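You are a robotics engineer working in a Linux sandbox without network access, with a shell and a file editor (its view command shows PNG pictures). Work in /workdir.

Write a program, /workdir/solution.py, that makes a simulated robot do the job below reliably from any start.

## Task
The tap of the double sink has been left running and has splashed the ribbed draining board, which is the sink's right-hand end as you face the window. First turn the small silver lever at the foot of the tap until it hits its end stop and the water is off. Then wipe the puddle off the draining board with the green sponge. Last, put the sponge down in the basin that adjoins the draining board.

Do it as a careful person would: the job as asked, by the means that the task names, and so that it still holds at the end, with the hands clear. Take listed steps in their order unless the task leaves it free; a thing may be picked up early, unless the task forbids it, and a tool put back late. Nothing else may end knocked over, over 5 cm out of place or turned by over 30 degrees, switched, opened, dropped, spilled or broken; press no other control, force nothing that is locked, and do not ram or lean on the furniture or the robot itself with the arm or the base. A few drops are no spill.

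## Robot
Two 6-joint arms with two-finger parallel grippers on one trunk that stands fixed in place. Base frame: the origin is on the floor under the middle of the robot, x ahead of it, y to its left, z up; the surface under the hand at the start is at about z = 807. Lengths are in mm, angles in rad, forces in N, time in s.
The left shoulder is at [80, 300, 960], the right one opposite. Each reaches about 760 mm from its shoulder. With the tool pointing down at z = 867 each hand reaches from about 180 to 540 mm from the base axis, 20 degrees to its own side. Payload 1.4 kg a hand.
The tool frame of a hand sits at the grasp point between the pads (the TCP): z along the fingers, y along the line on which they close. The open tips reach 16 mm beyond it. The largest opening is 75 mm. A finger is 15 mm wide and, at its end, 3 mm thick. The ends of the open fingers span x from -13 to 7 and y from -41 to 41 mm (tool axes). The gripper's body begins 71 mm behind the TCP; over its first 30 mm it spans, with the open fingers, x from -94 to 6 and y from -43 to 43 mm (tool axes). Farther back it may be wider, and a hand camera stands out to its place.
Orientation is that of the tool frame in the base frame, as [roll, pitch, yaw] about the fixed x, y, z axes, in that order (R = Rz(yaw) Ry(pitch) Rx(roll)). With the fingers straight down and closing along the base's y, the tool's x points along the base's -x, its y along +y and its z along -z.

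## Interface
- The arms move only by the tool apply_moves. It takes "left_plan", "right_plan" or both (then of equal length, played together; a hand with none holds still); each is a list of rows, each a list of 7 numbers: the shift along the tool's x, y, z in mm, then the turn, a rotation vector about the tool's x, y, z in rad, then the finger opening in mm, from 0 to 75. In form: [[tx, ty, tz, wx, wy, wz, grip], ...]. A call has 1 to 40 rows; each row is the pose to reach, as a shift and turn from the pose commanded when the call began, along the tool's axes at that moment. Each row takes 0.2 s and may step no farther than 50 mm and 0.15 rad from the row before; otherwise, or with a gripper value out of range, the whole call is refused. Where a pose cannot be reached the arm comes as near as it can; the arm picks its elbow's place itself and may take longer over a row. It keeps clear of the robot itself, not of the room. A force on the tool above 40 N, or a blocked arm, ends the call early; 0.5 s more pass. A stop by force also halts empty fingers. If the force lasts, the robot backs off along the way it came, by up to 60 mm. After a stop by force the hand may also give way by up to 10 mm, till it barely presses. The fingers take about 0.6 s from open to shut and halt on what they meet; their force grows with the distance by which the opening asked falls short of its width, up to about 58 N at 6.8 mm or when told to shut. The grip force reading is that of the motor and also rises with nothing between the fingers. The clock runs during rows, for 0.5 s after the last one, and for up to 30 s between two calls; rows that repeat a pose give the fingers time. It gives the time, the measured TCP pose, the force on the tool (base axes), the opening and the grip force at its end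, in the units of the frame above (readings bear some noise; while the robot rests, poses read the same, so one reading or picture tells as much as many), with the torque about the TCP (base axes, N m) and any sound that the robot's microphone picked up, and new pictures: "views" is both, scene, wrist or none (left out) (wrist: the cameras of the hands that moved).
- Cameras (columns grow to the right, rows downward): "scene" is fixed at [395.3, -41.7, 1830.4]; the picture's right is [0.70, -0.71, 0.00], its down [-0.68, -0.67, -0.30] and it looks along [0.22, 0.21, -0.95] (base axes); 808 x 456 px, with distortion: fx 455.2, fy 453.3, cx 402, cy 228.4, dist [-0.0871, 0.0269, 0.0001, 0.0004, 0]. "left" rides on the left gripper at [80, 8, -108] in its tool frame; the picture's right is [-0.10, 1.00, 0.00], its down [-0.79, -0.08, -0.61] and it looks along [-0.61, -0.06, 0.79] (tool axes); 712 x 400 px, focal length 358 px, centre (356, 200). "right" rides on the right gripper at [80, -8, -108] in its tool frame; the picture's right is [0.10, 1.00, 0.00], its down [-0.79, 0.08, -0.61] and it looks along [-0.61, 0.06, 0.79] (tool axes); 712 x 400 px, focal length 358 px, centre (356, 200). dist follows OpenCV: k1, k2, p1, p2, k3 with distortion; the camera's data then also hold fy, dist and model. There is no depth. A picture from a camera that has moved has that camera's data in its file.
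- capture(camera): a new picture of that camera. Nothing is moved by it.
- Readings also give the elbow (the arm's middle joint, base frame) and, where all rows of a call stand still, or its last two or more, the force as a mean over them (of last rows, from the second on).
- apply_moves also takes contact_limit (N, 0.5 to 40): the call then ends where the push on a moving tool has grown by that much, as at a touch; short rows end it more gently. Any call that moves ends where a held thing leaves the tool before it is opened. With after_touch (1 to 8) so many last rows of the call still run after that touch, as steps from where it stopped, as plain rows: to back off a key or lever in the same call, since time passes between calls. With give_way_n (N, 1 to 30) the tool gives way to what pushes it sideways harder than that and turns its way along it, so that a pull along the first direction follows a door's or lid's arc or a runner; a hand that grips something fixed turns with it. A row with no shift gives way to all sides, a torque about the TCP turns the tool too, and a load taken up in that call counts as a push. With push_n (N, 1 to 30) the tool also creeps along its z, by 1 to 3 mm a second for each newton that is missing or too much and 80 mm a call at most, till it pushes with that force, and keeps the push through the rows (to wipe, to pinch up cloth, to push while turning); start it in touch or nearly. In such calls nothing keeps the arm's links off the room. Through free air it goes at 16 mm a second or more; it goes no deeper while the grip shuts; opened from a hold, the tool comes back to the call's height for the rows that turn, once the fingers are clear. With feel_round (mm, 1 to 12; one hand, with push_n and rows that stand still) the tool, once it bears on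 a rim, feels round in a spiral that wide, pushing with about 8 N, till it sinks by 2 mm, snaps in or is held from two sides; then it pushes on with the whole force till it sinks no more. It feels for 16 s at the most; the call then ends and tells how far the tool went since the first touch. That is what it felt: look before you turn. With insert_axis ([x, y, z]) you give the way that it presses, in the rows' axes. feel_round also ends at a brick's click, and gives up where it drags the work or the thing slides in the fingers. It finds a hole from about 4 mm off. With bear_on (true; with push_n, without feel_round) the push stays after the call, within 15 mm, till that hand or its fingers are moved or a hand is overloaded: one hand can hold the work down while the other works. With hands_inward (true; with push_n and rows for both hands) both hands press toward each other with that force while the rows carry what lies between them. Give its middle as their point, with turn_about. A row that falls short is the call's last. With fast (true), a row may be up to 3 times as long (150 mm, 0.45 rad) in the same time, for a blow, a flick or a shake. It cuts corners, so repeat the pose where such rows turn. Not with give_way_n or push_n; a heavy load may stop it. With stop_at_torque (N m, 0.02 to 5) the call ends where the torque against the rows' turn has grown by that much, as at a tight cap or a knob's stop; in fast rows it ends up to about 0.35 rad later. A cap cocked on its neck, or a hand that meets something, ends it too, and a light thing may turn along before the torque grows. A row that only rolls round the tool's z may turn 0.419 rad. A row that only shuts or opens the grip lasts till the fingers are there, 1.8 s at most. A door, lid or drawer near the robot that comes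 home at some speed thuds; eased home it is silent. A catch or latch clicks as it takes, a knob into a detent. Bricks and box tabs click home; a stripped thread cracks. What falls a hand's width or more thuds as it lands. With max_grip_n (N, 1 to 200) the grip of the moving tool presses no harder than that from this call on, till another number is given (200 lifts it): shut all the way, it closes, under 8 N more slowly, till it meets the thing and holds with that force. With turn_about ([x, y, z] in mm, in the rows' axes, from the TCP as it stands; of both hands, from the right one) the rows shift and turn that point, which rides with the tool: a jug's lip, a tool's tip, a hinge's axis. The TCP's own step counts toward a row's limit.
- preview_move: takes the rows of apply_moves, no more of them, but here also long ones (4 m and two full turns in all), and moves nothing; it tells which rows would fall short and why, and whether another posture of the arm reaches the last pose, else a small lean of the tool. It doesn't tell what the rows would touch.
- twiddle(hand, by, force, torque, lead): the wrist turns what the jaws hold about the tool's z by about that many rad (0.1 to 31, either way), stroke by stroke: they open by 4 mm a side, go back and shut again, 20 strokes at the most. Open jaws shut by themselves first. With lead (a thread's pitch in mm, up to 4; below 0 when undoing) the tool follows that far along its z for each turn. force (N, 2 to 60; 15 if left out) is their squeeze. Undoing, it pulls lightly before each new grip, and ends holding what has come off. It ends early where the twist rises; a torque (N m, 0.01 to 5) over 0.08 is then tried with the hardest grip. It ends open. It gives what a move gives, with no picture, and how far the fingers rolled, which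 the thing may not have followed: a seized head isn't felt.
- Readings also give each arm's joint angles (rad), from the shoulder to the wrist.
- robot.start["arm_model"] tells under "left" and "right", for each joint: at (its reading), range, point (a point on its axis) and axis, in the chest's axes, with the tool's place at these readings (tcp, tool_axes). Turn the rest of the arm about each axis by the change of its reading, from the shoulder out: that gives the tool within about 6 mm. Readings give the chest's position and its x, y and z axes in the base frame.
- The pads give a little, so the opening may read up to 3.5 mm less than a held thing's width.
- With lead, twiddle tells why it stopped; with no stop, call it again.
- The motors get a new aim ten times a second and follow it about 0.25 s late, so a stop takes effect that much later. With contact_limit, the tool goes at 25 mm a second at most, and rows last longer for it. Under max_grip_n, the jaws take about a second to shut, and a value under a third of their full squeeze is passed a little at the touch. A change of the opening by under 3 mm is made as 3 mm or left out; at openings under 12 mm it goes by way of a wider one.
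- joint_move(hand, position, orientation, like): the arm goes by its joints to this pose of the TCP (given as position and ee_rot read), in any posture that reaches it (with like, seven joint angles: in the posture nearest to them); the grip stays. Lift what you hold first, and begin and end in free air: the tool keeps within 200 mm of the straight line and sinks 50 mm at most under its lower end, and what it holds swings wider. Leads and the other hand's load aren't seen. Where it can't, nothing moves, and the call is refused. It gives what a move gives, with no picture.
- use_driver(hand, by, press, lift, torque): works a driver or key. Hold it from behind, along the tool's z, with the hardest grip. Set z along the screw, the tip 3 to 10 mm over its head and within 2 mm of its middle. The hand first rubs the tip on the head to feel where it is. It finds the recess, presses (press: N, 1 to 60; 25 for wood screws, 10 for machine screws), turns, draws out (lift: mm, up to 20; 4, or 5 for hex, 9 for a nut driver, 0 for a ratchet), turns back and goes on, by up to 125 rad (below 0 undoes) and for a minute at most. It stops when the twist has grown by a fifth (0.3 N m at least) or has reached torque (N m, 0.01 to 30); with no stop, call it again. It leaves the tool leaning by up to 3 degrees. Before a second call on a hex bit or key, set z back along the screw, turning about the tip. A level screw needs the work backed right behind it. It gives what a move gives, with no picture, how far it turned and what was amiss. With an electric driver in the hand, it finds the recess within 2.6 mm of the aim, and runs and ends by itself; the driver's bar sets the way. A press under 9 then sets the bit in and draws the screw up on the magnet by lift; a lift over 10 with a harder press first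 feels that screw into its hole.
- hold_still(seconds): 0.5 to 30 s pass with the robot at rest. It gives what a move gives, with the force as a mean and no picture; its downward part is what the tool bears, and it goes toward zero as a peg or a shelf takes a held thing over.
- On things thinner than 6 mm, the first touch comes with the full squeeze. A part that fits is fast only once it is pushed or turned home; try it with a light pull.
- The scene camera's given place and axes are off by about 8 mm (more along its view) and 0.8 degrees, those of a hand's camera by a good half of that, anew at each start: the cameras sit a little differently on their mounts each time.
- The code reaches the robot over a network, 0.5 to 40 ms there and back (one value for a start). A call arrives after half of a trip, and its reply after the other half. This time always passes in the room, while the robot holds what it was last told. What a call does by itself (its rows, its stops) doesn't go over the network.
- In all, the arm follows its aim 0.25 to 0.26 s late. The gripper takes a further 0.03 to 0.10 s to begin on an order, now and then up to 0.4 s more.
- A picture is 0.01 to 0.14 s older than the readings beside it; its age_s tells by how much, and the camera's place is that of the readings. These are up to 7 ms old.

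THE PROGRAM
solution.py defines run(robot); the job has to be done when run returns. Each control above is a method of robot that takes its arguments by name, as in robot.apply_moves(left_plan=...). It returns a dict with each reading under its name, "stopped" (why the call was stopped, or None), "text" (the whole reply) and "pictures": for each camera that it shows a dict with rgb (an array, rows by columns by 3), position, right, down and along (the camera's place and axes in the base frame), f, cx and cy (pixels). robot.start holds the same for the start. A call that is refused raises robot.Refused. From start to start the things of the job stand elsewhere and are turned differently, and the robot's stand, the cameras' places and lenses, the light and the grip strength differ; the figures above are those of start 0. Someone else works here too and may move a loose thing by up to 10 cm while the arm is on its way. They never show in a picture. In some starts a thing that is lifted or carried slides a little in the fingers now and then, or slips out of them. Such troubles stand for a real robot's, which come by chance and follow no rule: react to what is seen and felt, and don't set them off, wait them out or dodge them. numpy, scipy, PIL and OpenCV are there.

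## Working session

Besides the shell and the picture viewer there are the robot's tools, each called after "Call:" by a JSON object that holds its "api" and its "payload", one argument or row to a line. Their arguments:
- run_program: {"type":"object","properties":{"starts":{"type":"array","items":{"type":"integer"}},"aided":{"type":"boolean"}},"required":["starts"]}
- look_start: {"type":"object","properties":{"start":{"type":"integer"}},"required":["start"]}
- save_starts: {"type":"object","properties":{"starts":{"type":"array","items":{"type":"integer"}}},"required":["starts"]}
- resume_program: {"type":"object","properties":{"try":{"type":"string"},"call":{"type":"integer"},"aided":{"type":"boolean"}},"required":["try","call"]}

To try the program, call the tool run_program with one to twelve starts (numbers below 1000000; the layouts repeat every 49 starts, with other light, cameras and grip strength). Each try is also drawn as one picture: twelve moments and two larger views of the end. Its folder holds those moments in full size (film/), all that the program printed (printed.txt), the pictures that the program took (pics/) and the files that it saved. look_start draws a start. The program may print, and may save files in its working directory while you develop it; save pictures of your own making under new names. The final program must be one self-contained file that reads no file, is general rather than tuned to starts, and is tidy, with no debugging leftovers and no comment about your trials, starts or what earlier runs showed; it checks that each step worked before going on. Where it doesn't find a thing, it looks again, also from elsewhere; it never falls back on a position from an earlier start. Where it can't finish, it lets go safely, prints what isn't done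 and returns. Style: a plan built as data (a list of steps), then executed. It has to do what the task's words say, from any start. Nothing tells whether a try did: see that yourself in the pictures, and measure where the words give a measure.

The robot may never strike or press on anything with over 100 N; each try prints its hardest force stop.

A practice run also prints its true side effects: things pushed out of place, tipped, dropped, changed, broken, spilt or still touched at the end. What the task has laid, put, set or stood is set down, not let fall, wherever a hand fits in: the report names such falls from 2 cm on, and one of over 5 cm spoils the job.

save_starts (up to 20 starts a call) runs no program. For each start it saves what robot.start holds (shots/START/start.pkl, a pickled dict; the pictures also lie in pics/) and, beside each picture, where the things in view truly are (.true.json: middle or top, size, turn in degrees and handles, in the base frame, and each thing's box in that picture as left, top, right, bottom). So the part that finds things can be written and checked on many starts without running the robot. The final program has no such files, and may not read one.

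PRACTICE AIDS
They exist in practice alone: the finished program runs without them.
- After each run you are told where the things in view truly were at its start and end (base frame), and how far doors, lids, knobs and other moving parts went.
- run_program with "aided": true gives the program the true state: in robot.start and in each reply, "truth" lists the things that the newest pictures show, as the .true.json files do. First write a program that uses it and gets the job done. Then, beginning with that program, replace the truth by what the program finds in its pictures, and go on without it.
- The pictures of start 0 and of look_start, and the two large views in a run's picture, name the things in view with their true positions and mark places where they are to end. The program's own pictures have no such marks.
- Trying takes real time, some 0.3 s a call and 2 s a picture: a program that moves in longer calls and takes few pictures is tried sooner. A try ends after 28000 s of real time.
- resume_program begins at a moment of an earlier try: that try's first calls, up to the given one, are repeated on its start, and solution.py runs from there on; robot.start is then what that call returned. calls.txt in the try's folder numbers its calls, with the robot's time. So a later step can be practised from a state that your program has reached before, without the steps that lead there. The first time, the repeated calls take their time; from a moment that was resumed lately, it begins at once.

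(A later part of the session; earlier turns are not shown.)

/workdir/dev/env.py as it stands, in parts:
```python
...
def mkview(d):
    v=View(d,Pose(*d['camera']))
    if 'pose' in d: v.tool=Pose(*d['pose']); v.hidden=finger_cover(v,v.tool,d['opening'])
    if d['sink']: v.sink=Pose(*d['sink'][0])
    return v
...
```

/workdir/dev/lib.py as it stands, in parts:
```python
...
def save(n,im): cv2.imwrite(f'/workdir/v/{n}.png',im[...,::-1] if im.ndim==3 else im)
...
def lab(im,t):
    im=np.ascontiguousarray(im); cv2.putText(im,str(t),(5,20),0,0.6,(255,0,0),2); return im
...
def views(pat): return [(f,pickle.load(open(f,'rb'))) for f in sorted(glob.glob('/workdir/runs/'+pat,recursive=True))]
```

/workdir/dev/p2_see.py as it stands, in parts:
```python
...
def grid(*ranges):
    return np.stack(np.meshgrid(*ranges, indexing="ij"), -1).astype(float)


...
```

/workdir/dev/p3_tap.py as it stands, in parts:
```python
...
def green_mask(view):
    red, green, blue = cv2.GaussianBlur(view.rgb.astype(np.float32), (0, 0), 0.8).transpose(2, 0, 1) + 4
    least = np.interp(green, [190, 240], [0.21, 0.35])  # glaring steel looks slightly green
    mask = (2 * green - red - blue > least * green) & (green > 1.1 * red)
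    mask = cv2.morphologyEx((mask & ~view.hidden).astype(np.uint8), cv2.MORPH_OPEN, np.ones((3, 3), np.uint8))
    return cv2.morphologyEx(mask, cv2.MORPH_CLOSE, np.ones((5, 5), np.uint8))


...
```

```bash
cd /workdir/dev && cat p5_job.py
```

```text
# ---------------------------------------------------------------- the robot at the sink

Hold = namedtuple("Hold", "arm tool")  # the tool's pose is in the sponge's frame
Drag = namedtuple("Drag", "hold shift")

PARKED = {"left": Pose(np.array([340.0, 340.0, 1000.0]), hand_axes(0, 58 * DEG)),
          "right": Pose(np.array([340.0, -400.0, 1000.0]), hand_axes(0, 58 * DEG))}
GRASPS = [Pose(np.array([-back, 0, 16 * np.cos(tilt * DEG) - 6]), hand_axes(0, tilt * DEG))
          for back, tilt in ((0, 30), (0, 38), (0, 18), (4, 44), (0, 5), (14, 44))]
HOVER_HEIGHTS = (65, 38)


def above(pose, height):
    """The pose drawn back along the fingers till it is so much higher."""
    return pose.shifted(height / pose.axes[2, 2] * pose.axes[:, 2])


class Job:
    """What is known about the sink and the sponge, and the moves that several steps share."""

    def __init__(self, robot):
        self.robot = robot
        self.arms = self.left, self.right = Arm(robot, "left"), Arm(robot, "right")
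        self.sink = self.lever_angle = self.puddle = self.hold = None
        self.lever_stopped = self.wiped = False

    # Moving about

    def at_sink(self, x, y, z, heading, tilt):
        return self.sink.carrying(Pose(np.array([x, y, z], float), hand_axes(heading * DEG, tilt * DEG)))

    def on_board(self, point):
        x, y, _ = self.sink.to_local(point)
        return BOARD_X[0] <= x <= BOARD_X[1] and BOARD_Y[0] <= y <= BOARD_Y[1]

    def is_clear(self, pose):
        """Whether the hand's body and camera keep off the board, the basin's walls and the spout."""
        corners = self.sink.to_local(pose.to_world(HAND_CORNERS))
        heights = corners[:, 2]
        beyond = np.abs(corners[:, :2]) - [BASIN_HALF_X, RIGHT_BASIN_Y[1]] + BASIN_CORNER
        from_wall = BASIN_CORNER - length(np.maximum(beyond, 0)) + BASIN_TAPER * heights
        free = (heights > 10) | (heights > 10 - BASIN_DEPTH) & (from_wall > 25)
        from_spout = length((corners[:, None] - np.linspace(SPOUT_MOUTH, TAP_FOOT, 8))[..., :2])
        return free.all() and from_spout.min() > 50

    def fits(self, arm, *poses, spare=8):
        return all(self.is_clear(pose) and arm.margin(pose) > spare for pose in poses)

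    def travel(self, arm, goal, **options):
        """Up till the hand is clear of all that lies on the board, across, and down to the goal."""
        def raised(pose):
            lowest = pose.to_world(np.vstack([HAND_CORNERS, TIP_IN_TOOL]))[:, 2].min()
            return pose.shifted(max(self.sink.at[2] + (42 if self.hold else 55) - lowest, 0) * Z)

        way, shoulder = [raised(arm.aim), raised(goal)], SHOULDER[arm.side] + arm.offset
        if not self.hold:  # swinging round with the arm drawn in keeps it away from the spout
            near, far = sorted(way, key=lambda pose: length((pose.at - shoulder)[:2]))
            swing = turn((arm.outward(far.at) - arm.outward(near.at)) * Z)
            way.insert(1, Pose(shoulder + swing @ (near.at - shoulder), swing @ near.axes))
        return arm.move(*way, goal, step=20 if self.hold else 30, **options)

    def park(self, *arms):
        for arm in arms:
            if length(arm.sent.at - PARKED[arm.side].at) > 5:
                self.travel(arm, arm.in_room(PARKED[arm.side]), grip=OPEN)

    # Looking

    def scene_view(self):
        reply = self.robot.capture(camera="scene")
        view = View(reply["pictures"]["scene"])
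        view.hidden = self.left.cover(view) | self.right.cover(view)
        DBG_TRUTH(reply)
        DBG_VIEW(None, view)
        return view

    def viewpoint(self, arm, target):
        """A pose, as steep as can be, from which the target shows above the fingers; or None."""
        for tilt, distance in product((10, 20, 30, 40), (320, 380, 450)):
            axes = hand_axes(arm.outward(target), tilt * DEG)
            pose = Pose(target - axes @ (arm.mount.at + distance * turn(-25 * DEG * Y) @ Z), axes)
            if pose.at[2] > self.sink.at[2] + 80 and self.fits(arm, pose):
                return pose
        return None

    def views_of(self, *targets):
        """The scene camera's view, then each free hand's views of the targets (sink frame)."""
        free = [arm for arm in self.arms if not self.hold or arm is not self.hold.arm]
        self.park(*free)
        yield self.scene_view()
        for target, arm in product(self.sink.to_world(targets), free):
            pose = self.viewpoint(arm, target)
            if pose:
                self.park(*(other for other in free if other is not arm))
                self.travel(arm, pose)
                view = arm.look(self.sink)
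                view.hidden |= self.other(arm).cover(view)
                yield view

    def other(self, arm):
        return self.left if arm is self.right else self.right

    def locate_sponge(self):
        best, best_match = None, 0.6
        for view in self.views_of((-80, -330, 0), (0, 0, -BASIN_DEPTH), (100, -330, 0), (0, -550, 0)):
            sponge, match = find_sponge(view, self.sink, 1)
            DBG('sponge', sponge and self.sink.to_local(sponge.at), sponge and sponge.heading / DEG, match)
            if match > best_match:
                best, best_match = sponge, match
            if match > 0.8:
                break
        if not best:
            raise Unfinished("the sponge is nowhere to be seen")
        return best

    def home_in(self, hold, sponge):
        """Brings the hand close to its place on the sponge and corrects the arm by what its camera sees.

        Gives the sponge's pose, or None if it no longer lies there.
        """
        arm = hold.arm
        self.park(self.other(arm))
        self.travel(arm, above(sponge.carrying(hold.tool), HOVER_HEIGHTS[0]), grip=OPEN)
        for height, doubt, most in zip(HOVER_HEIGHTS, (2.5 * DEG, 1.5 * DEG), (50, 20)):
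            if not arm.move(above(sponge.carrying(hold.tool), height), step=15):
                return None
            seen, match = find_sponge(arm.look(self.sink, doubt), self.sink, 15, sponge)
            DBG('  hand sees', seen and seen.at - sponge.at, seen and wrap(seen.heading - sponge.heading, np.pi) / DEG, match)
            if match < 0.75 or not alike(seen, sponge, most):
                return None
            if length(seen.at - sponge.at) > 8:
                witness, match = find_sponge(self.scene_view(), self.sink, 1, sponge)
                DBG('  witness', witness and witness.at - sponge.at, match)
                if match > 0.85 and not alike(witness, sponge, 15):
                    return None
            arm.offset = arm.offset + sponge.at - seen.at
            sponge = Pose(sponge.at, turn(wrap(seen.heading - sponge.heading, np.pi) * Z) @ sponge.axes)
        return sponge

    def has_sponge(self):
        """Whether the sponge is still felt and seen between the fingers. If not, they open."""
        if self.hold:
            arm = self.hold.arm
            view = arm.look(self.sink, 0)
            between = arm.pose.to_world(grid(np.arange(-5, 16, 2), np.arange(-10, 11, 2), [5])[:, :, 0])
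            DBG('  holding?', arm.squeeze, view.sample(green_mask(view), between).mean())
            if arm.squeeze < 1.5 or view.sample(green_mask(view), between).mean() < 0.4:
                self.hold = None
                arm.move(arm.pose, grip=OPEN, rest=2)
                arm.back_off(50)
        return self.hold is not None

    # Handling the sponge

    def grasps(self, sponge, spare=8):
        """The holds by which the sponge can be taken, each with the sponge's frame turned to suit it."""
        for tool, arm, end in product(GRASPS, self.arms, (0, np.pi)):
            frame = lying(sponge.at, sponge.heading + end)
            pose = frame.carrying(tool)
            if (abs(wrap(frame.heading - arm.outward(sponge.at))) < 100 * DEG and self.fits(arm, pose, spare=spare)
                    and self.fits(arm, *(above(pose, height) for height in HOVER_HEIGHTS), spare=spare - 20)):
                yield Hold(arm, tool), frame

    def take(self, hold, sponge):
        DBG('TAKE', hold.arm.side, hold.tool.at, np.arccos(-hold.tool.axes[2, 2]) / DEG, wrap(sponge.heading - hold.arm.outward(sponge.at)) / DEG)
        sponge = self.home_in(hold, sponge)
        if sponge and hold.arm.ease_to(sponge.carrying(hold.tool)):
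            hold.arm.move(grip=SPONGE_GRIP, rest=4, max_grip_n=200)
            self.hold = hold
            DBG_LOOK(self, hold.arm)
            hold.arm.move(hold.arm.aim.shifted(40 * Z), step=12)

    def lay(self, place):
        """Sets the sponge down and lets go. False if it was lost or didn't come to rest."""
        arm, goal = self.hold.arm, place.carrying(self.hold.tool)
        DBG('LAY', arm.side, self.sink.to_local(place.at), place.heading / DEG)
        self.park(self.other(arm))
        self.travel(arm, goal.shifted(30 * Z))
        if not self.has_sponge() or not arm.bear_down(goal.shifted(-3 * Z), LAY_FORCE):
            return False
        DBG_LOOK(self, arm)
        arm.move(Pose(arm.pose.at, goal.axes), step=10)
        arm.move(grip=OPEN, rest=3)
        self.hold = None
        arm.move(arm.aim.shifted(50 * Z), step=12)
        DBG_LOOK(self, arm)
        return True

    def handover_place(self, serves):
        """The nearest place on the board from which the sponge can be taken by a hold that serves."""
        arm, tool = self.hold
        spots = self.sink.to_world(grid(np.linspace(*BOARD_X, 9), np.linspace(*BOARD_Y, 5), [SPONGE_REST]).reshape(-1, 3))
        for spare, spot in product((35, 15), sorted(spots, key=lambda spot: length(spot - arm.pose.at))):
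            for swerve in (0, 25, -25, 50, -50, 75, -75):
                place = lying(spot, arm.outward(spot) + swerve * DEG)
                if self.fits(arm, place.carrying(tool), spare=15) and any(
                        serves(hold) for hold, _ in self.grasps(place, spare)):
                    return place
        raise Unfinished("no hand can take the sponge to where it is needed")

    def plan_drag(self, sponge):
        """The shortest pull that brings the sponge into a hand's reach.

        A fingertip bears on its trailing edge, so that it slides rather than rolls over. The hand
        lies on its side, which keeps its camera off the board and lets it reach farther.
        """
        pulls = []
        for tilt, swerve, arm in product((48, 55, 61, 66, 69), (0, 20, -20, 40, -40, 60, -60, 80, -80), self.arms):
            outward = arm.outward(sponge.at)
            way = -turn((outward + swerve * DEG) * Z) @ X
            behind = 1 / (np.abs(way @ sponge.axes) / (SPONGE_SIZE / 2 - 9)).max()
            tip = sponge.at - behind * way + (np.abs(sponge.axes[2]) @ SPONGE_SIZE / 2 - 2) * Z
            axes = hand_axes(outward, tilt * DEG, (85 if arm is self.left else -85) * DEG)
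            pose = Pose(tip - axes @ TIP_IN_TOOL, axes)
            if self.fits(arm, pose, spare=4) and not any(other is arm and way @ known > 0.99 for other, known, _ in pulls):
                pulls.append((arm, way, pose))
        best, best_gain = None, 15
        for distance, (arm, way, pose) in product(range(50, 400, 25), pulls):
            end = sponge.shifted(distance * way)
            if self.on_board(end.at) and self.fits(arm, pose.shifted(distance * way)):
                drag = Drag(Hold(arm, sponge.inverse().carrying(pose)), distance * way)
                if any(self.grasps(end, 28)):
                    return drag
                if -drag.shift[0] > best_gain:
                    best, best_gain = drag, -drag.shift[0]
        if not best:
            raise Unfinished("the sponge lies out of reach")
        return best

    def drag(self, sponge):
        hold, shift = self.plan_drag(sponge)
        DBG('DRAG', hold.arm.side, shift, np.arccos(-hold.tool.axes[2, 2]) / DEG)
        sponge = self.home_in(hold, sponge)
        if not sponge:
            return
        arm, top = hold.arm, sponge.carrying(hold.tool)
        arm.move(top.shifted(30 * Z), grip=0, rest=2, step=15)
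        pose = arm.bear_down(top, DRAG_FORCE)
        legs = round(length(shift) / 35)
        for leg in range(legs if pose else 0):
            DBG_LOOK(self, arm)
            if not arm.slide(pose.shifted(leg / legs * shift), shift / legs, DRAG_FORCE) or arm.pose.at[2] < pose.at[2] - 14:
                break
        DBG_LOOK(self, arm)
        arm.move(Pose(arm.pose.at + 45 * Z, top.axes), step=10)

    def fetch(self, serves, prefers=bool):
        """Gets the sponge into a hold that serves, pulling it closer or changing hands if need be."""
        for _ in range(10):
            if self.has_sponge():
                if serves(self.hold):
                    return
                self.lay(self.handover_place(serves))
                continue
            sponge = self.locate_sponge()
            grasps = sorted(self.grasps(sponge), key=lambda grasp: (not serves(grasp[0]), not prefers(grasp[0])))
            if grasps:
                self.take(*grasps[0])
            else:
                self.drag(sponge)
        raise Unfinished("the sponge could not be taken")

    def lanes(self, hold):
        """Tool poses at the start of strokes along the ribs that cover the puddle, with the stroke; or None."""
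        middle, radius, _ = self.puddle
        heading = hold.arm.outward(self.sink.to_world(middle))
        first, last = middle[1] - radius - 20, min(middle[1] + radius + 10, RIGHT_BASIN_Y[0] - 22)
        xs = middle[0] + np.linspace(-1, 1, int(radius / 20) + 1) * (radius - 10)
        starts = [lying(self.sink.to_world([x, first, SPONGE_REST]), heading).carrying(hold.tool) for x in xs]
        stroke = (last - first) * self.sink.axes[:, 1]
        return (starts, stroke) if self.fits(hold.arm, *starts, *(start.shifted(stroke) for start in starts)) else None

    def basin_place(self, hold):
        """Where the sponge can be laid on the basin's floor from this hold, or None."""
        for y, x in product((-40, -10, -60), (50, 20, 80, -10, -40, -70)):
            spot = self.sink.to_world([x, y, SPONGE_SIZE[2] / 2 - BASIN_DEPTH])
            place = lying(spot, hold.arm.outward(spot))
            pose = place.carrying(hold.tool)
            if self.fits(hold.arm, pose, spare=12) and self.fits(hold.arm, *(pose.shifted(z * Z) for z in range(30, 220, 30)), spare=-5):
                return place
        return None


# ---------------------------------------------------------------- the steps

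def survey(job):
    """Lifts both hands, finds the sink, and lets each hand's camera find its bearings."""
    job.sink = find_sink(View(job.robot.capture(camera="scene")["pictures"]["scene"]))
    DBG_N[1:] = [tuple(job.sink)]
    for arm in job.arms:
        arm.move(arm.aim.shifted(30 * Z), arm.in_room(PARKED[arm.side]))
        arm.mount = arm.mount or find_camera_mount(arm.picture(), arm.read)
        if job.sink and arm.mount:
            arm.look(job.sink, 4 * DEG)


def surveyed(job):
    return job.sink and job.left.mount and job.right.mount


def seek_lever(job):
    """Looks at the tap from afar and again from close by. Where both agree, they correct the arms."""
    arm = job.left

    def look_from(station):
        arm.move(job.at_sink(*station), grip=50)
        return find_tap(arm.look(job.sink), job.sink)

    arm.move(job.at_sink(*BEFORE_TAP))
    for station in TAP_STATIONS:
        arm.offset = np.zeros(3)
        far = look_from(station)
        if far:
            arm.offset = -far[0]
            near = look_from(CLOSE_TO_TAP)
            if near and length(near[0]) < 18:
                job.right.offset = arm.offset = arm.offset - near[0]
                job.lever_angle = np.clip(near[1], 0, LEVER_TRAVEL)
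                return


def lever_is_found(job):
    return job.lever_angle is not None


def pinching(job, angle, axes):
    """The tool's pose with the end of the lever, at this angle, between the fingertips."""
    end = LEVER_PIVOT - LEVER_GRIP_RADIUS * turn(angle * Y) @ X
    return job.sink.carrying(Pose(end - axes @ PINCH_IN_TOOL, axes))


def lead_lever_down(job, axes):
    """Follows the pinched lever's arc with just the force that keeps it going, till it goes no farther."""
    arm, sink = job.left, job.sink
    trim = arm.pose.at - pinching(job, job.lever_angle, axes).at
    force, stalls = 4.0, 0
    while force < MOST_LEVER_FORCE and not job.lever_stopped:
        ahead = max(job.lever_angle - HAND_FLEX * force - 6 * DEG, 0)
        push = -force * sink.axes @ turn(ahead * Y) @ Z
        if not arm.move(arm.pressing(pinching(job, ahead, axes).shifted(trim), push), step=12) or arm.opening < 6:
            return
        spoke = sink.to_local(arm.pose.to_world(PINCH_IN_TOOL) - trim) - LEVER_PIVOT
        angle = np.arctan2(spoke[2], -spoke[0]) + HAND_FLEX * force
        progress, job.lever_angle = job.lever_angle - angle, angle
        DBG('lever', force, angle / DEG)
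        stalls = stalls + 1 if progress < 1.2 * DEG and angle < 7 * DEG else 0
        job.lever_stopped = stalls == 3
        force += 0.9 if progress < 1.2 * DEG else -0.9 if progress > 10 * DEG else 0


def turn_lever(job):
    """Comes in level, under the spout and to the right of the water, pinches the lever and turns it down."""
    arm, top = job.left, np.clip(job.lever_angle, 0, LEVER_TRAVEL)
    choices = [hand_axes(heading * DEG, tilt * DEG) for heading in (20, 15, 10, 5, 0) for tilt in (87, 95)]
    axes = max(choices, key=lambda axes: min(arm.margin(pinching(job, top, axes)), 6))
    if job.sink.to_local(arm.pose.at)[0] < 0:
        arm.move(job.at_sink(*BEFORE_TAP), job.at_sink(*CLOSE_TO_TAP))
    job.lever_stopped = False
    for angle in np.linspace(top, 0, int(top / (9 * DEG)) + 1):
        grasp = pinching(job, angle, axes)
        if not (arm.move(grasp.shifted(-45 * grasp.axes[:, 2]), step=15, grip=42) and arm.ease_to(grasp)):
            break
        arm.move(grip=0, rest=5, max_grip_n=28)
        DBG_LOOK(job, arm)
        if arm.opening > 6:
            job.lever_angle = angle
            lead_lever_down(job, axes)
            DBG_LOOK(job, arm)
            break
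        arm.move(grip=42)
    arm.move(arm.pose, step=20)
    arm.move(grip=42, rest=2)
    arm.back_off(45)
    arm.move(job.at_sink(*BEFORE_TAP))
    job.park(arm)


def water_is_off(job):
    return job.lever_stopped and stream_strength(job.scene_view(), job.sink) < 0.025


def seek_puddle(job):
    for view in job.views_of((-90, -300, 0), (90, -330, 0)):
        puddle = find_puddle(view, job.sink)
        if not job.puddle or puddle.contrast > job.puddle.contrast:
            job.puddle = puddle
        if puddle.contrast > 0.1:
            break


def puddle_is_found(job):
    return job.puddle.contrast > 0.05


def take_sponge(job):
    job.fetch(job.lanes, prefers=job.basin_place)


def wipe(job):
    take_sponge(job)
    arm, (starts, stroke) = job.hold.arm, job.lanes(job.hold)
    job.park(job.other(arm))
    job.wiped = False
    for start in starts:
        job.travel(arm, start.shifted(25 * Z))
        pose = job.has_sponge() and arm.bear_down(start, WIPE_FORCE)
        if not (pose and arm.slide(pose, stroke, WIPE_FORCE) and arm.slide(pose.shifted(stroke), -stroke, WIPE_FORCE)):
            return
        DBG_LOOK(job, arm)
        arm.move(Pose(arm.pose.at + 25 * Z, start.axes), step=12)
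    job.wiped = True


def board_is_dry(job):
    """Holds the sponge aside and looks. What is left of the puddle is the next thing to wipe."""
    if not (job.has_sponge() and job.wiped):
        return False
    arm, tool = job.hold
    for x in (-120, -180, -240):
        spot = job.sink.to_world([x, -470, SPONGE_REST] if arm is job.right else [-240, x + 200, SPONGE_REST])
        aside = lying(spot, arm.outward(spot)).carrying(tool).shifted(30 * Z)
        if job.fits(arm, aside):
            job.travel(arm, aside)
            break
    for view in job.views_of(job.puddle.middle):
        wet = wet_places(view, job.sink, job.puddle)
        if wet is not None and len(wet) > 50:
            job.puddle = job.puddle._replace(middle=wet.mean(0))
            return False
        if wet is not None:
            break
    return True


def lay_in_basin(job):
    job.fetch(job.basin_place)
    job.lay(job.basin_place(job.hold))


def sponge_is_in_basin(job):
    return not job.has_sponge() and job.sink.to_local(job.locate_sponge().at)[2] < -BASIN_DEPTH / 2


def withdraw(job):
    job.park(*job.arms)


def hands_are_clear(job):
    return all(length(arm.read.at - PARKED[arm.side].at) < 40 for arm in job.arms)


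Step = namedtuple("Step", "name act check tries")

PLAN = [
    Step("find the sink", survey, surveyed, 3),
    Step("find the lever", seek_lever, lever_is_found, 2),
    Step("turn the tap off", turn_lever, water_is_off, 4),
    Step("find the puddle", seek_puddle, puddle_is_found, 2),
    Step("take the sponge", take_sponge, Job.has_sponge, 2),
    Step("wipe the draining board", wipe, board_is_dry, 4),
    Step("put the sponge in the basin", lay_in_basin, sponge_is_in_basin, 3),
    Step("take the hands away", withdraw, hands_are_clear, 2),
]


def let_go(job):
    """Sets down what is still held, if it can, and takes the hands away."""
    if job.hold:
        job.lay(job.basin_place(job.hold) or job.handover_place(bool))
    if job.sink and not job.hold:
        withdraw(job)


def run(robot):
    job = Job(robot)
    for index, step in enumerate(PLAN):
        try:
            for _ in range(step.tries):
                DBG('STEP', step.name)
                step.act(job)
                if step.check(job):
                    break
            else:
                raise Unfinished("its check kept failing")
        except (Unfinished, robot.Refused) as trouble:
            print(f"Could not {step.name}: {trouble}.")
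            print("Not done:", ", ".join(rest.name for rest in PLAN[index:]))
            with suppress(Unfinished, robot.Refused):
                let_go(job)
            return
    print("The tap is off, the board is wiped and the sponge lies in the basin.")
```

```bash
cd /workdir/dev && cat env.py lib.py mv.py mos.py lint.py; ls /workdir/runs | tail -8; ls /workdir/runs/012_start26 | head -20; ls /workdir/runs/012_start26/film
```

```text
from lib import *
import lib,time,sys
exec(''.join(open(f).read() for f in sorted(glob.glob('/workdir/dev/p[0-9]*.py')))+open('/workdir/dev/dbg.py').read())
def DBG(*a): print(*[np.round(x,3) if isinstance(x,(float,list,np.floating)) else x for x in a])
def mkview(d):
    v=View(d,Pose(*d['camera']))
    if 'pose' in d: v.tool=Pose(*d['pose']); v.hidden=finger_cover(v,v.tool,d['opening'])
    if d['sink']: v.sink=Pose(*d['sink'][0])
    return v
def draw(v,pieces,x,y,w,k):
    x=int(np.clip(x,0,v.rgb.shape[1]-w)); y=int(np.clip(y,0,v.rgb.shape[0]-w))
    z=zoom(v.rgb,x,y,w,w,k)
    for a,b in ((v.pixels(pieces)-[x,y]+.5)*k).astype(int): cv2.line(z,a,(a+b)//2,(255,0,0))
    return z
def tapdraw(v,r,w=220,k=2):
    sh,ang=r; S=v.sink; v.camera=v.camera.shifted(-sh)
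    M=S.to_world(np.concatenate([tap_outline(S.to_local(v.camera.at)),lever_outline()@turn(ang*Y).T+LEVER_PIVOT])); c=v.pixels(S.to_world(LEVER_PIVOT))
    return draw(v,M,c[0]-80,c[1]-70,w,k)
def level(v):
    R=find_lean(v,v.sink); t=Pose(v.tool.at,R@v.tool.axes); v.camera=t.carrying(v.tool.inverse().carrying(v.camera)); v.tool=t
import pickle,json,numpy as np,cv2
def load(i): return pickle.load(open(f'/workdir/shots/{i}/start.pkl','rb'))
def truth(i):
    o={}
    for c in('left','right','scene'):
        for t in json.load(open(f'/workdir/shots/{i}/pics/000_{c}.true.json'))['things']: o[t['name']]=t
    return o
def save(n,im): cv2.imwrite(f'/workdir/v/{n}.png',im[...,::-1] if im.ndim==3 else im)
def grid(ims,n):
    ims=list(ims)
    while len(ims)%n: ims.append(np.zeros_like(ims[0]))
    return np.vstack([np.hstack(ims[i:i+n]) for i in range(0,len(ims),n)])
def lab(im,t):
    im=np.ascontiguousarray(im); cv2.putText(im,str(t),(5,20),0,0.6,(255,0,0),2); return im
def Rz(a): return np.array([[np.cos(a),-np.sin(a),0],[np.sin(a),np.cos(a),0],[0,0,1]])
def project(p,P):
    P=np.asarray(P,float); d=P-np.asarray(p['position'])
    z=d@np.asarray(p['along']); x=d@np.asarray(p['right'])/z; y=d@np.asarray(p['down'])/z
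    if 'dist' in p:
        k1,k2,p1,p2,k3=p['dist']; r=x*x+y*y; g=1+k1*r+k2*r*r+k3*r**3
        x,y=x*g+2*p1*x*y+p2*(r+2*x*x),y*g+p1*(r+2*y*y)+2*p2*x*y
    return np.stack([p['f']*x+p['cx'],p.get('fy',p['f'])*y+p['cy']],-1)
def ray(p,uv):
    K=np.array([[p['f'],0,p['cx']],[0,p.get('fy',p['f']),p['cy']],[0,0,1]])
    x,y=cv2.undistortPoints(np.array([[uv]],float),K,np.array(p.get('dist',np.zeros(5)),float))[0,0]
    d=np.asarray(p['along'])+x*np.asarray(p['right'])+y*np.asarray(p['down']); return d/np.linalg.norm(d)
A0=None
def frame_t(t):
    s=np.array(t['right sink']['top']); pv=np.array(t['tap lever']['pivot']); d=pv-s
    yaw=np.arctan2(d[1],d[0])-np.arctan2(98,261.8)
    return s+[0,0,165],yaw
def frame(i): return frame_t(truth(i))
def rectify(p,o,yaw,z=0,xr=(-280,380),yr=(-560,760),s=2):
    xs=np.arange(xr[1],xr[0],-s); ys=np.arange(yr[1],yr[0],-s)
    X,Y=np.meshgrid(xs,ys,indexing='ij'); P=np.stack([X,Y,0*X+z],-1)@Rz(yaw).T+o
    uv=project(p,P).astype(np.float32)
    return cv2.remap(p['rgb'],uv[...,0],uv[...,1],cv2.INTER_CUBIC)
import glob
def pic(pat):
    f=sorted(glob.glob('/workdir/runs/'+pat+'.png'))[-1]; return picf(f)
def picf(f):
    p=json.load(open(f[:-4]+'.json')) if glob.glob(f[:-4]+'.json') else json.load(open(f.rsplit('/',1)[0]+'/000_'+f.rsplit('_',1)[1][:-4]+'.json'))
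    p={k:(np.array(v) if isinstance(v,list) else v) for k,v in p.items()}
    p['rgb']=cv2.imread(f)[...,::-1].copy(); return p
def zoom(im,x,y,w,h,k):
    z=cv2.resize(im[y:y+h,x:x+w],None,fx=k,fy=k,interpolation=cv2.INTER_CUBIC)
    for a in range(-(-x//20)*20,x+w,20): cv2.line(z,((a-x)*k+k//2,0),((a-x)*k+k//2,8),(255,255,0)); cv2.putText(z,str(a),((a-x)*k-8,20),0,.4,(255,255,0))
    for a in range(-(-y//20)*20,y+h,20): cv2.line(z,(0,(a-y)*k+k//2),(8,(a-y)*k+k//2),(255,255,0)); cv2.putText(z,str(a),(10,(a-y)*k+6),0,.4,(255,255,0))
    return z
def views(pat): return [(f,pickle.load(open(f,'rb'))) for f in sorted(glob.glob('/workdir/runs/'+pat,recursive=True))]
import sys
from lib import *
n=int(sys.argv[1]); w=min(712,1800//n); V=[x for a in sys.argv[2:] for x in views(a+'.pkl')]
save('a',grid([lab(cv2.resize(v['rgb'],(w,w*400//712),interpolation=3),f.split('/')[3].split('start')[-1]+':'+f[-7:-4]) for f,v in V],n))
import sys,glob
from lib import *
fs=[f for a in sys.argv[3:] for f in sorted(glob.glob('/workdir/runs/'+a))]
n=int(sys.argv[2]); w=min(712,1800//n)
save(sys.argv[1],grid([lab(cv2.resize(cv2.imread(f)[...,::-1],(w,w*400//712),interpolation=cv2.INTER_AREA),f.split('/')[3].split('_')[-1]+' '+f.split('/')[-1][:-4]) for f in fs],n))
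import ast,builtins,sys
t=ast.parse(open('/workdir/solution.py').read()); D=set(dir(builtins)); U=set(); own=set()
for n in ast.walk(t):
    if isinstance(n,ast.Name): (U if isinstance(n.ctx,ast.Load) else own).add(n.id)
    elif isinstance(n,(ast.FunctionDef,ast.ClassDef)): own.add(n.name)
    elif isinstance(n,ast.arg): own.add(n.arg)
    elif isinstance(n,ast.alias): own.add(n.asname or n.name)
    elif isinstance(n,ast.ExceptHandler) and n.name: own.add(n.name)
A={n.attr for n in ast.walk(t) if isinstance(n,ast.Attribute)}
print('undefined',U-D-own,'unused',own-U-A-{'_','run','__init__'})
010_start47
011_start0
011_start11
011_start26
011_start47
012_start0
012_start11
012_start26
calls.txt
film
film.png
log.txt
pics
printed.txt
solution.py
view001.pkl
view002.pkl
view003.pkl
view004.pkl
view005.pkl
view006.pkl
view007.pkl
view008.pkl
view009.pkl
view010.pkl
view011.pkl
view012.pkl
view013.pkl
00_0s.png
01_20s.png
02_44s.png
03_61s.png
04_81s.png
05_103s.png
06_126s.png
07_162s.png
08_190s.png
09_230s.png
10_256s.png
11_294s.png
```

```bash
cd /workdir/dev && python mos.py a 2 '012_*/film/00*' '012_*/film/11*' && grep -n -e 'hand sees' -e TAKE -e '^sponge' -e witness -e view ../runs/012_start26/log.txt | tr '\n' ';' | sed -E 's/ +/ /g' | cut -c1-3500
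```

```text
10: view 1 left;14: view 2 right;20: view 3 left;25: view 4 left;33: view 5 left;79: view 6 left;85: view 7 scene;88: view 8 scene;91: view 9 scene;92:sponge [ 150.9 -229.6 18.5] 133.195 0.913;98: view 10 right;99: hand sees [-8.7 -7.7 5.5] 0.271 0.977;100: view 11 scene;101: witness [-0. 0.1 1. ] 0.918;105: view 12 right;106: hand sees [ 1.5 -1.7 -1.2] -0.596 0.968;113: view 13 right;116: view 14 right;119: view 15 right;122: view 16 right;125: view 17 right;128: view 18 right;131: view 19 right;135: view 20 scene;136:sponge [ -18.8 -340.5 18.2] 132.549 0.947;137:TAKE right [-14. 0. 5.5] 44.0 -58.745;142: view 21 right;143: hand sees [ 1.3 10.5 -1.4] 0.894 0.947;144: view 22 scene;145: witness [ 1. -0.1 0.5] 0.969;149: view 23 right;150: hand sees [ 1.7 0.1 -1.8] 0.349 0.946;156: view 24 right;159: view 25 right;161: view 26 right;164: view 27 right;168: view 28 right;178: view 29 right;182: view 30 right;192: view 31 right;196: view 32 right;206: view 33 right;209: view 34 right;213: view 35 scene;216: view 36 right;221: view 37 right;229: view 38 right;234: view 39 right;236: view 40 scene;237:sponge [-150.7 -334. 18. ] -34.542 0.982;238:TAKE left [-4. 0. 5.5] 44.0 17.007;243: view 41 left;244: hand sees [-3.4 -2.1 1.7] -0.954 0.876;248: view 42 left;249: hand sees [ 31.9 -24.3 -34.9] -89.623 0.883;251: view 43 scene;252:sponge [-150.6 -334.1 18. ] -34.463 0.983;253:TAKE left [-4. 0. 5.5] 44.0 17.451;258: view 44 left;259: hand sees [ 0.9 1.4 -0.5] 1.046 0.88;263: view 45 left;264: hand sees [ 31.6 -22.9 -34.4] 88.397 0.879;266: view 46 scene;267:sponge [-150.6 -334.1 18. ] 145.499 0.982;268:TAKE left [-4. 0. 5.5] 44.0 17.272;273: view 47 left;274: hand sees [-0.2 -0. 0.3] 1.632 0.896;278: view 48 left;279: hand sees [ 32.9 -23.3 -34.9] 88.573 0.879;281: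 view 49 scene;282:sponge [-150.6 -334.1 18. ] 145.596 0.978;283:TAKE left [-4. 0. 5.5] 44.0 17.385;288: view 50 left;289: hand sees [-1.4 -1.1 0.9] -1.559 0.847;293: view 51 left;294: hand sees [ 33.1 -24.5 -35.3] -89.107 0.882;296: view 52 scene;297:sponge [-150.7 -334.1 18. ] 145.48 0.981;298:TAKE left [-4. 0. 5.5] 44.0 17.439;303: view 53 left;304: hand sees [-5.9 5.4 -0.7] -0.141 0.944;305: view 54 scene;306: witness [0.6 0.1 0.4] 0.976;310: view 55 left;311: hand sees [ 42.2 -31.6 -35.9] 89.712 0.887;313: view 56 scene;314:sponge [-150.7 -334.1 18. ] -34.327 0.979;315:TAKE left [0. 0. 6.6] 38.0 17.746;320: view 57 left;321: hand sees [ 6. -4.1 2. ] -0.873 0.937;325: view 58 left;326: hand sees [ 3. 1.8 -0.6] 1.575 0.911;333: view 59 left;336: view 60 left;341: view 61 left;349: view 62 left;354: view 63 left;356: view 64 scene;357:sponge [ 54.3 -42.1 -147. ] 162.004 0.898;
```

View /workdir/v/a.png

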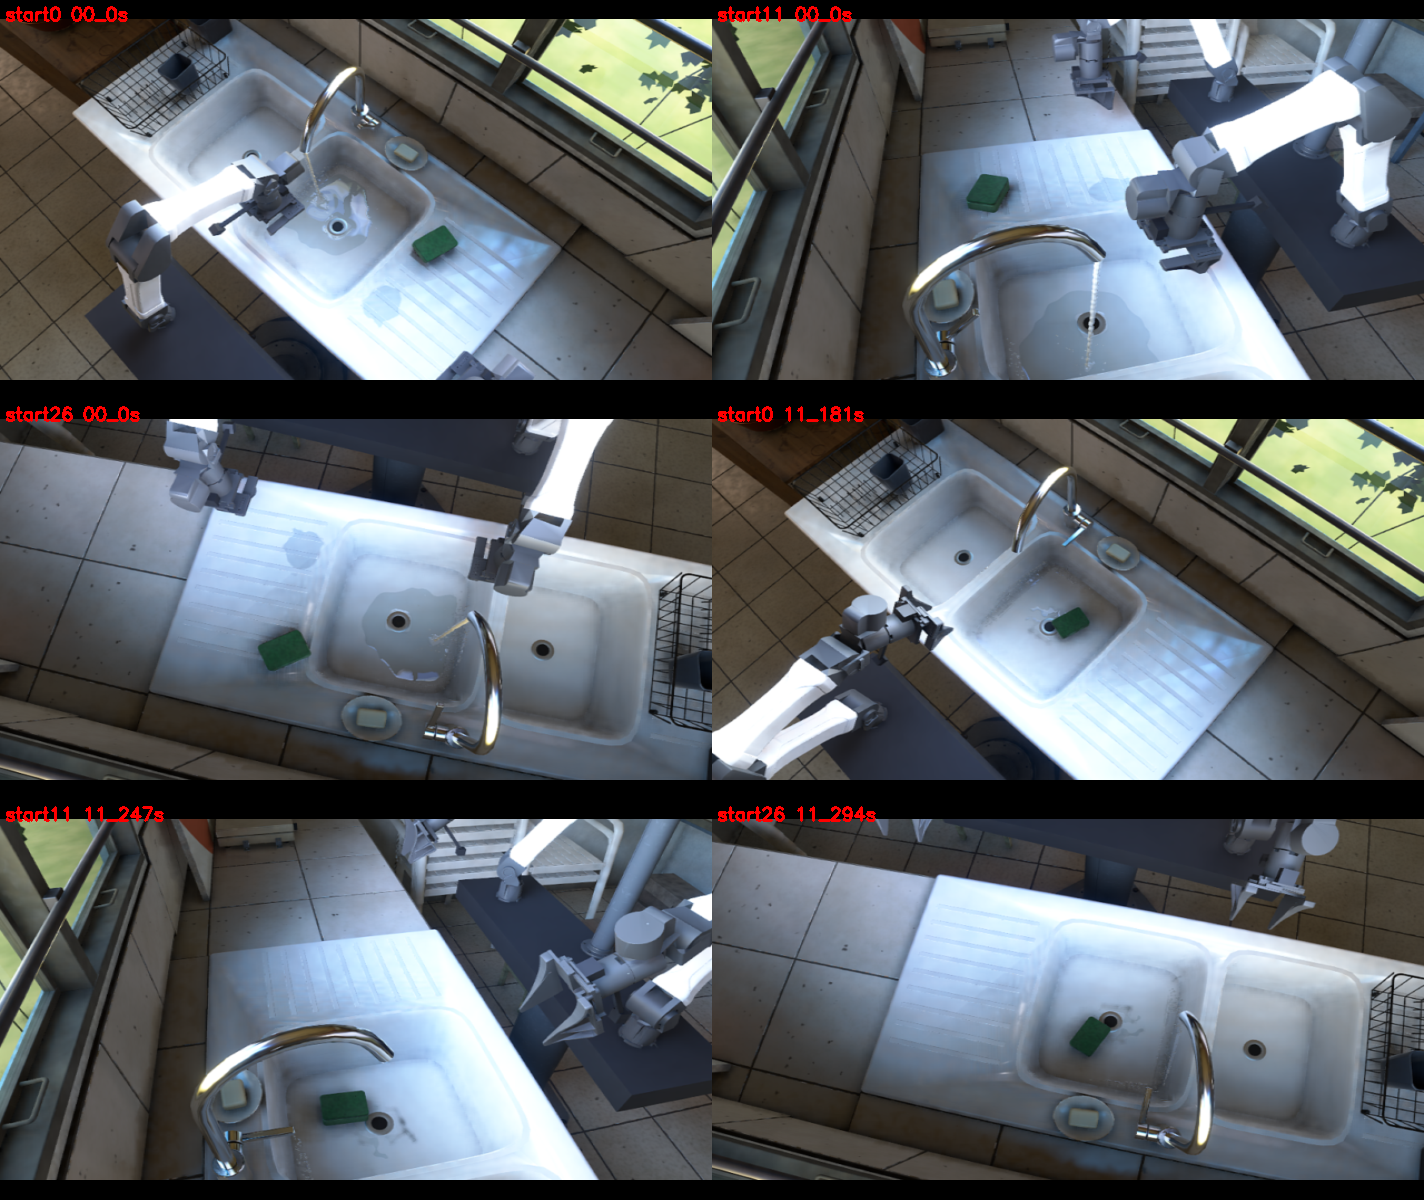

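```bash
cd /workdir/dev && cat > t11.py <<'E'
from env import *
ims=[]
for f,d in [x for a in sys.argv[1:] for x in views(a+'.pkl')]:
    v=mkview(d); m=green_mask(v); im=v.rgb.copy()
    cv2.drawContours(im,cv2.findContours(m,cv2.RETR_LIST,cv2.CHAIN_APPROX_NONE)[0],-1,(255,0,0),1)
    cv2.drawContours(im,cv2.findContours(v.hidden.astype(np.uint8),cv2.RETR_LIST,cv2.CHAIN_APPROX_NONE)[0],-1,(255,255,0),1)
    ims.append(lab(cv2.resize(im,(600,337)),f[-7:-4]))
save('a',lib.grid(ims,3))
E
python t11.py '012_start26/view04[12]' '012_start26/view058' '012_start26/view02[356]'
```

```text
(no output)
```

View /workdir/v/a.png

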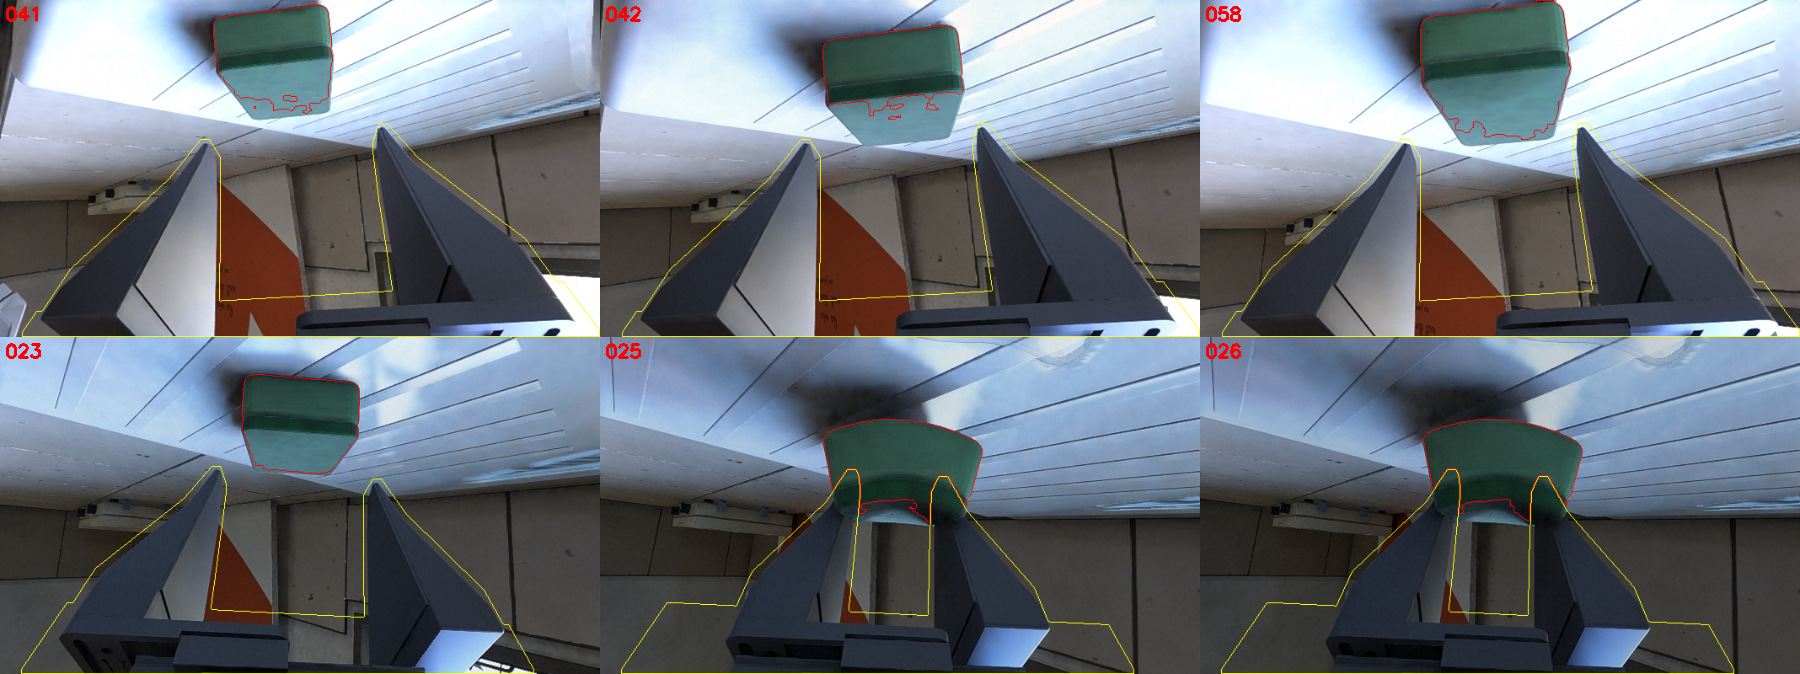

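```bash
cd /workdir/dev && cat > t12.py <<'E'
from env import *
ims=[]
for f,d in [x for a in sys.argv[1:] for x in views(a+'.pkl')]:
    v=mkview(d)
    r,g,b=cv2.GaussianBlur(v.rgb.astype(np.float32),(0,0),0.8).transpose(2,0,1)+4
    e=(2*g-r-b)/g
    im=cv2.applyColorMap(np.clip((e+0.1)/0.4*255,0,255).astype(np.uint8),cv2.COLORMAP_JET)[...,::-1].copy()
    cv2.drawContours(im,cv2.findContours(((e>0.11)&(g>1.1*r)).astype(np.uint8),cv2.RETR_LIST,cv2.CHAIN_APPROX_NONE)[0],-1,(0,0,0),1)
    ims.append(lab(cv2.resize(im,(500,281)),f[-7:-4]))
    if f.endswith('042.pkl'): print(v.rgb[125:185:8,350],e[125:185:8,350].round(2)*100)
save('a',lib.grid(ims,3))
E
grep -h -B1 -e 'hand sees' ../runs/012_start0/log.txt ../runs/012_start11/log.txt | tr '\n' ' '; python t12.py '012_start26/view04[12]' '012_start26/view01[02]' '012_start26/view02[35]' '012_start0/view010' '012_start11/view010' '011_start47/view010'
```

```text
  view 10 right   hand sees [24.4 -5.1  2.1] 0.452 0.986 --   view 12 right   hand sees [ 3.3 -1.5 -0.8] 0.15 0.988 --   view 16 left   hand sees [-10.   -0.6   7.8] 0.267 0.965 --   view 18 left   hand sees [ 2.  -0.6 -1.3] -0.811 0.957 --   view 10 left   hand sees [-0.1 -1.5  4.8] 2.419 0.981 --   view 11 left   hand sees [ 1.7 -0.7  0. ] -0.373 0.982 --   view 18 right   hand sees [-5.4 -6.7  6.7] 1.036 0.97 --   view 20 right   hand sees [-1.   0.2 -1.3] 0.378 0.963 --   view 38 right   hand sees [ 7.4 47.1 31.7] 2.752 0.964 --   view 40 right   hand sees [ 7.6 46.5 31.7] 2.914 0.959 --   view 42 right   hand sees [ 7.2 46.6 31.7] 2.646 0.968 --   view 44 left   hand sees [-2.   0.4  1.3] 1.575 0.982 --   view 45 left   hand sees [ 5.6 -2.2 -2.1] -0.376 0.945 [[ 96 139 149]
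 [102 141 159]
 [106 153 166]
 [109 152 168]
 [109 150 167]
 [114 152 169]
 [202 223 247]
 [117 130 145]] [22. 16. 21. 18. 16. 13. -1. -2.]
```

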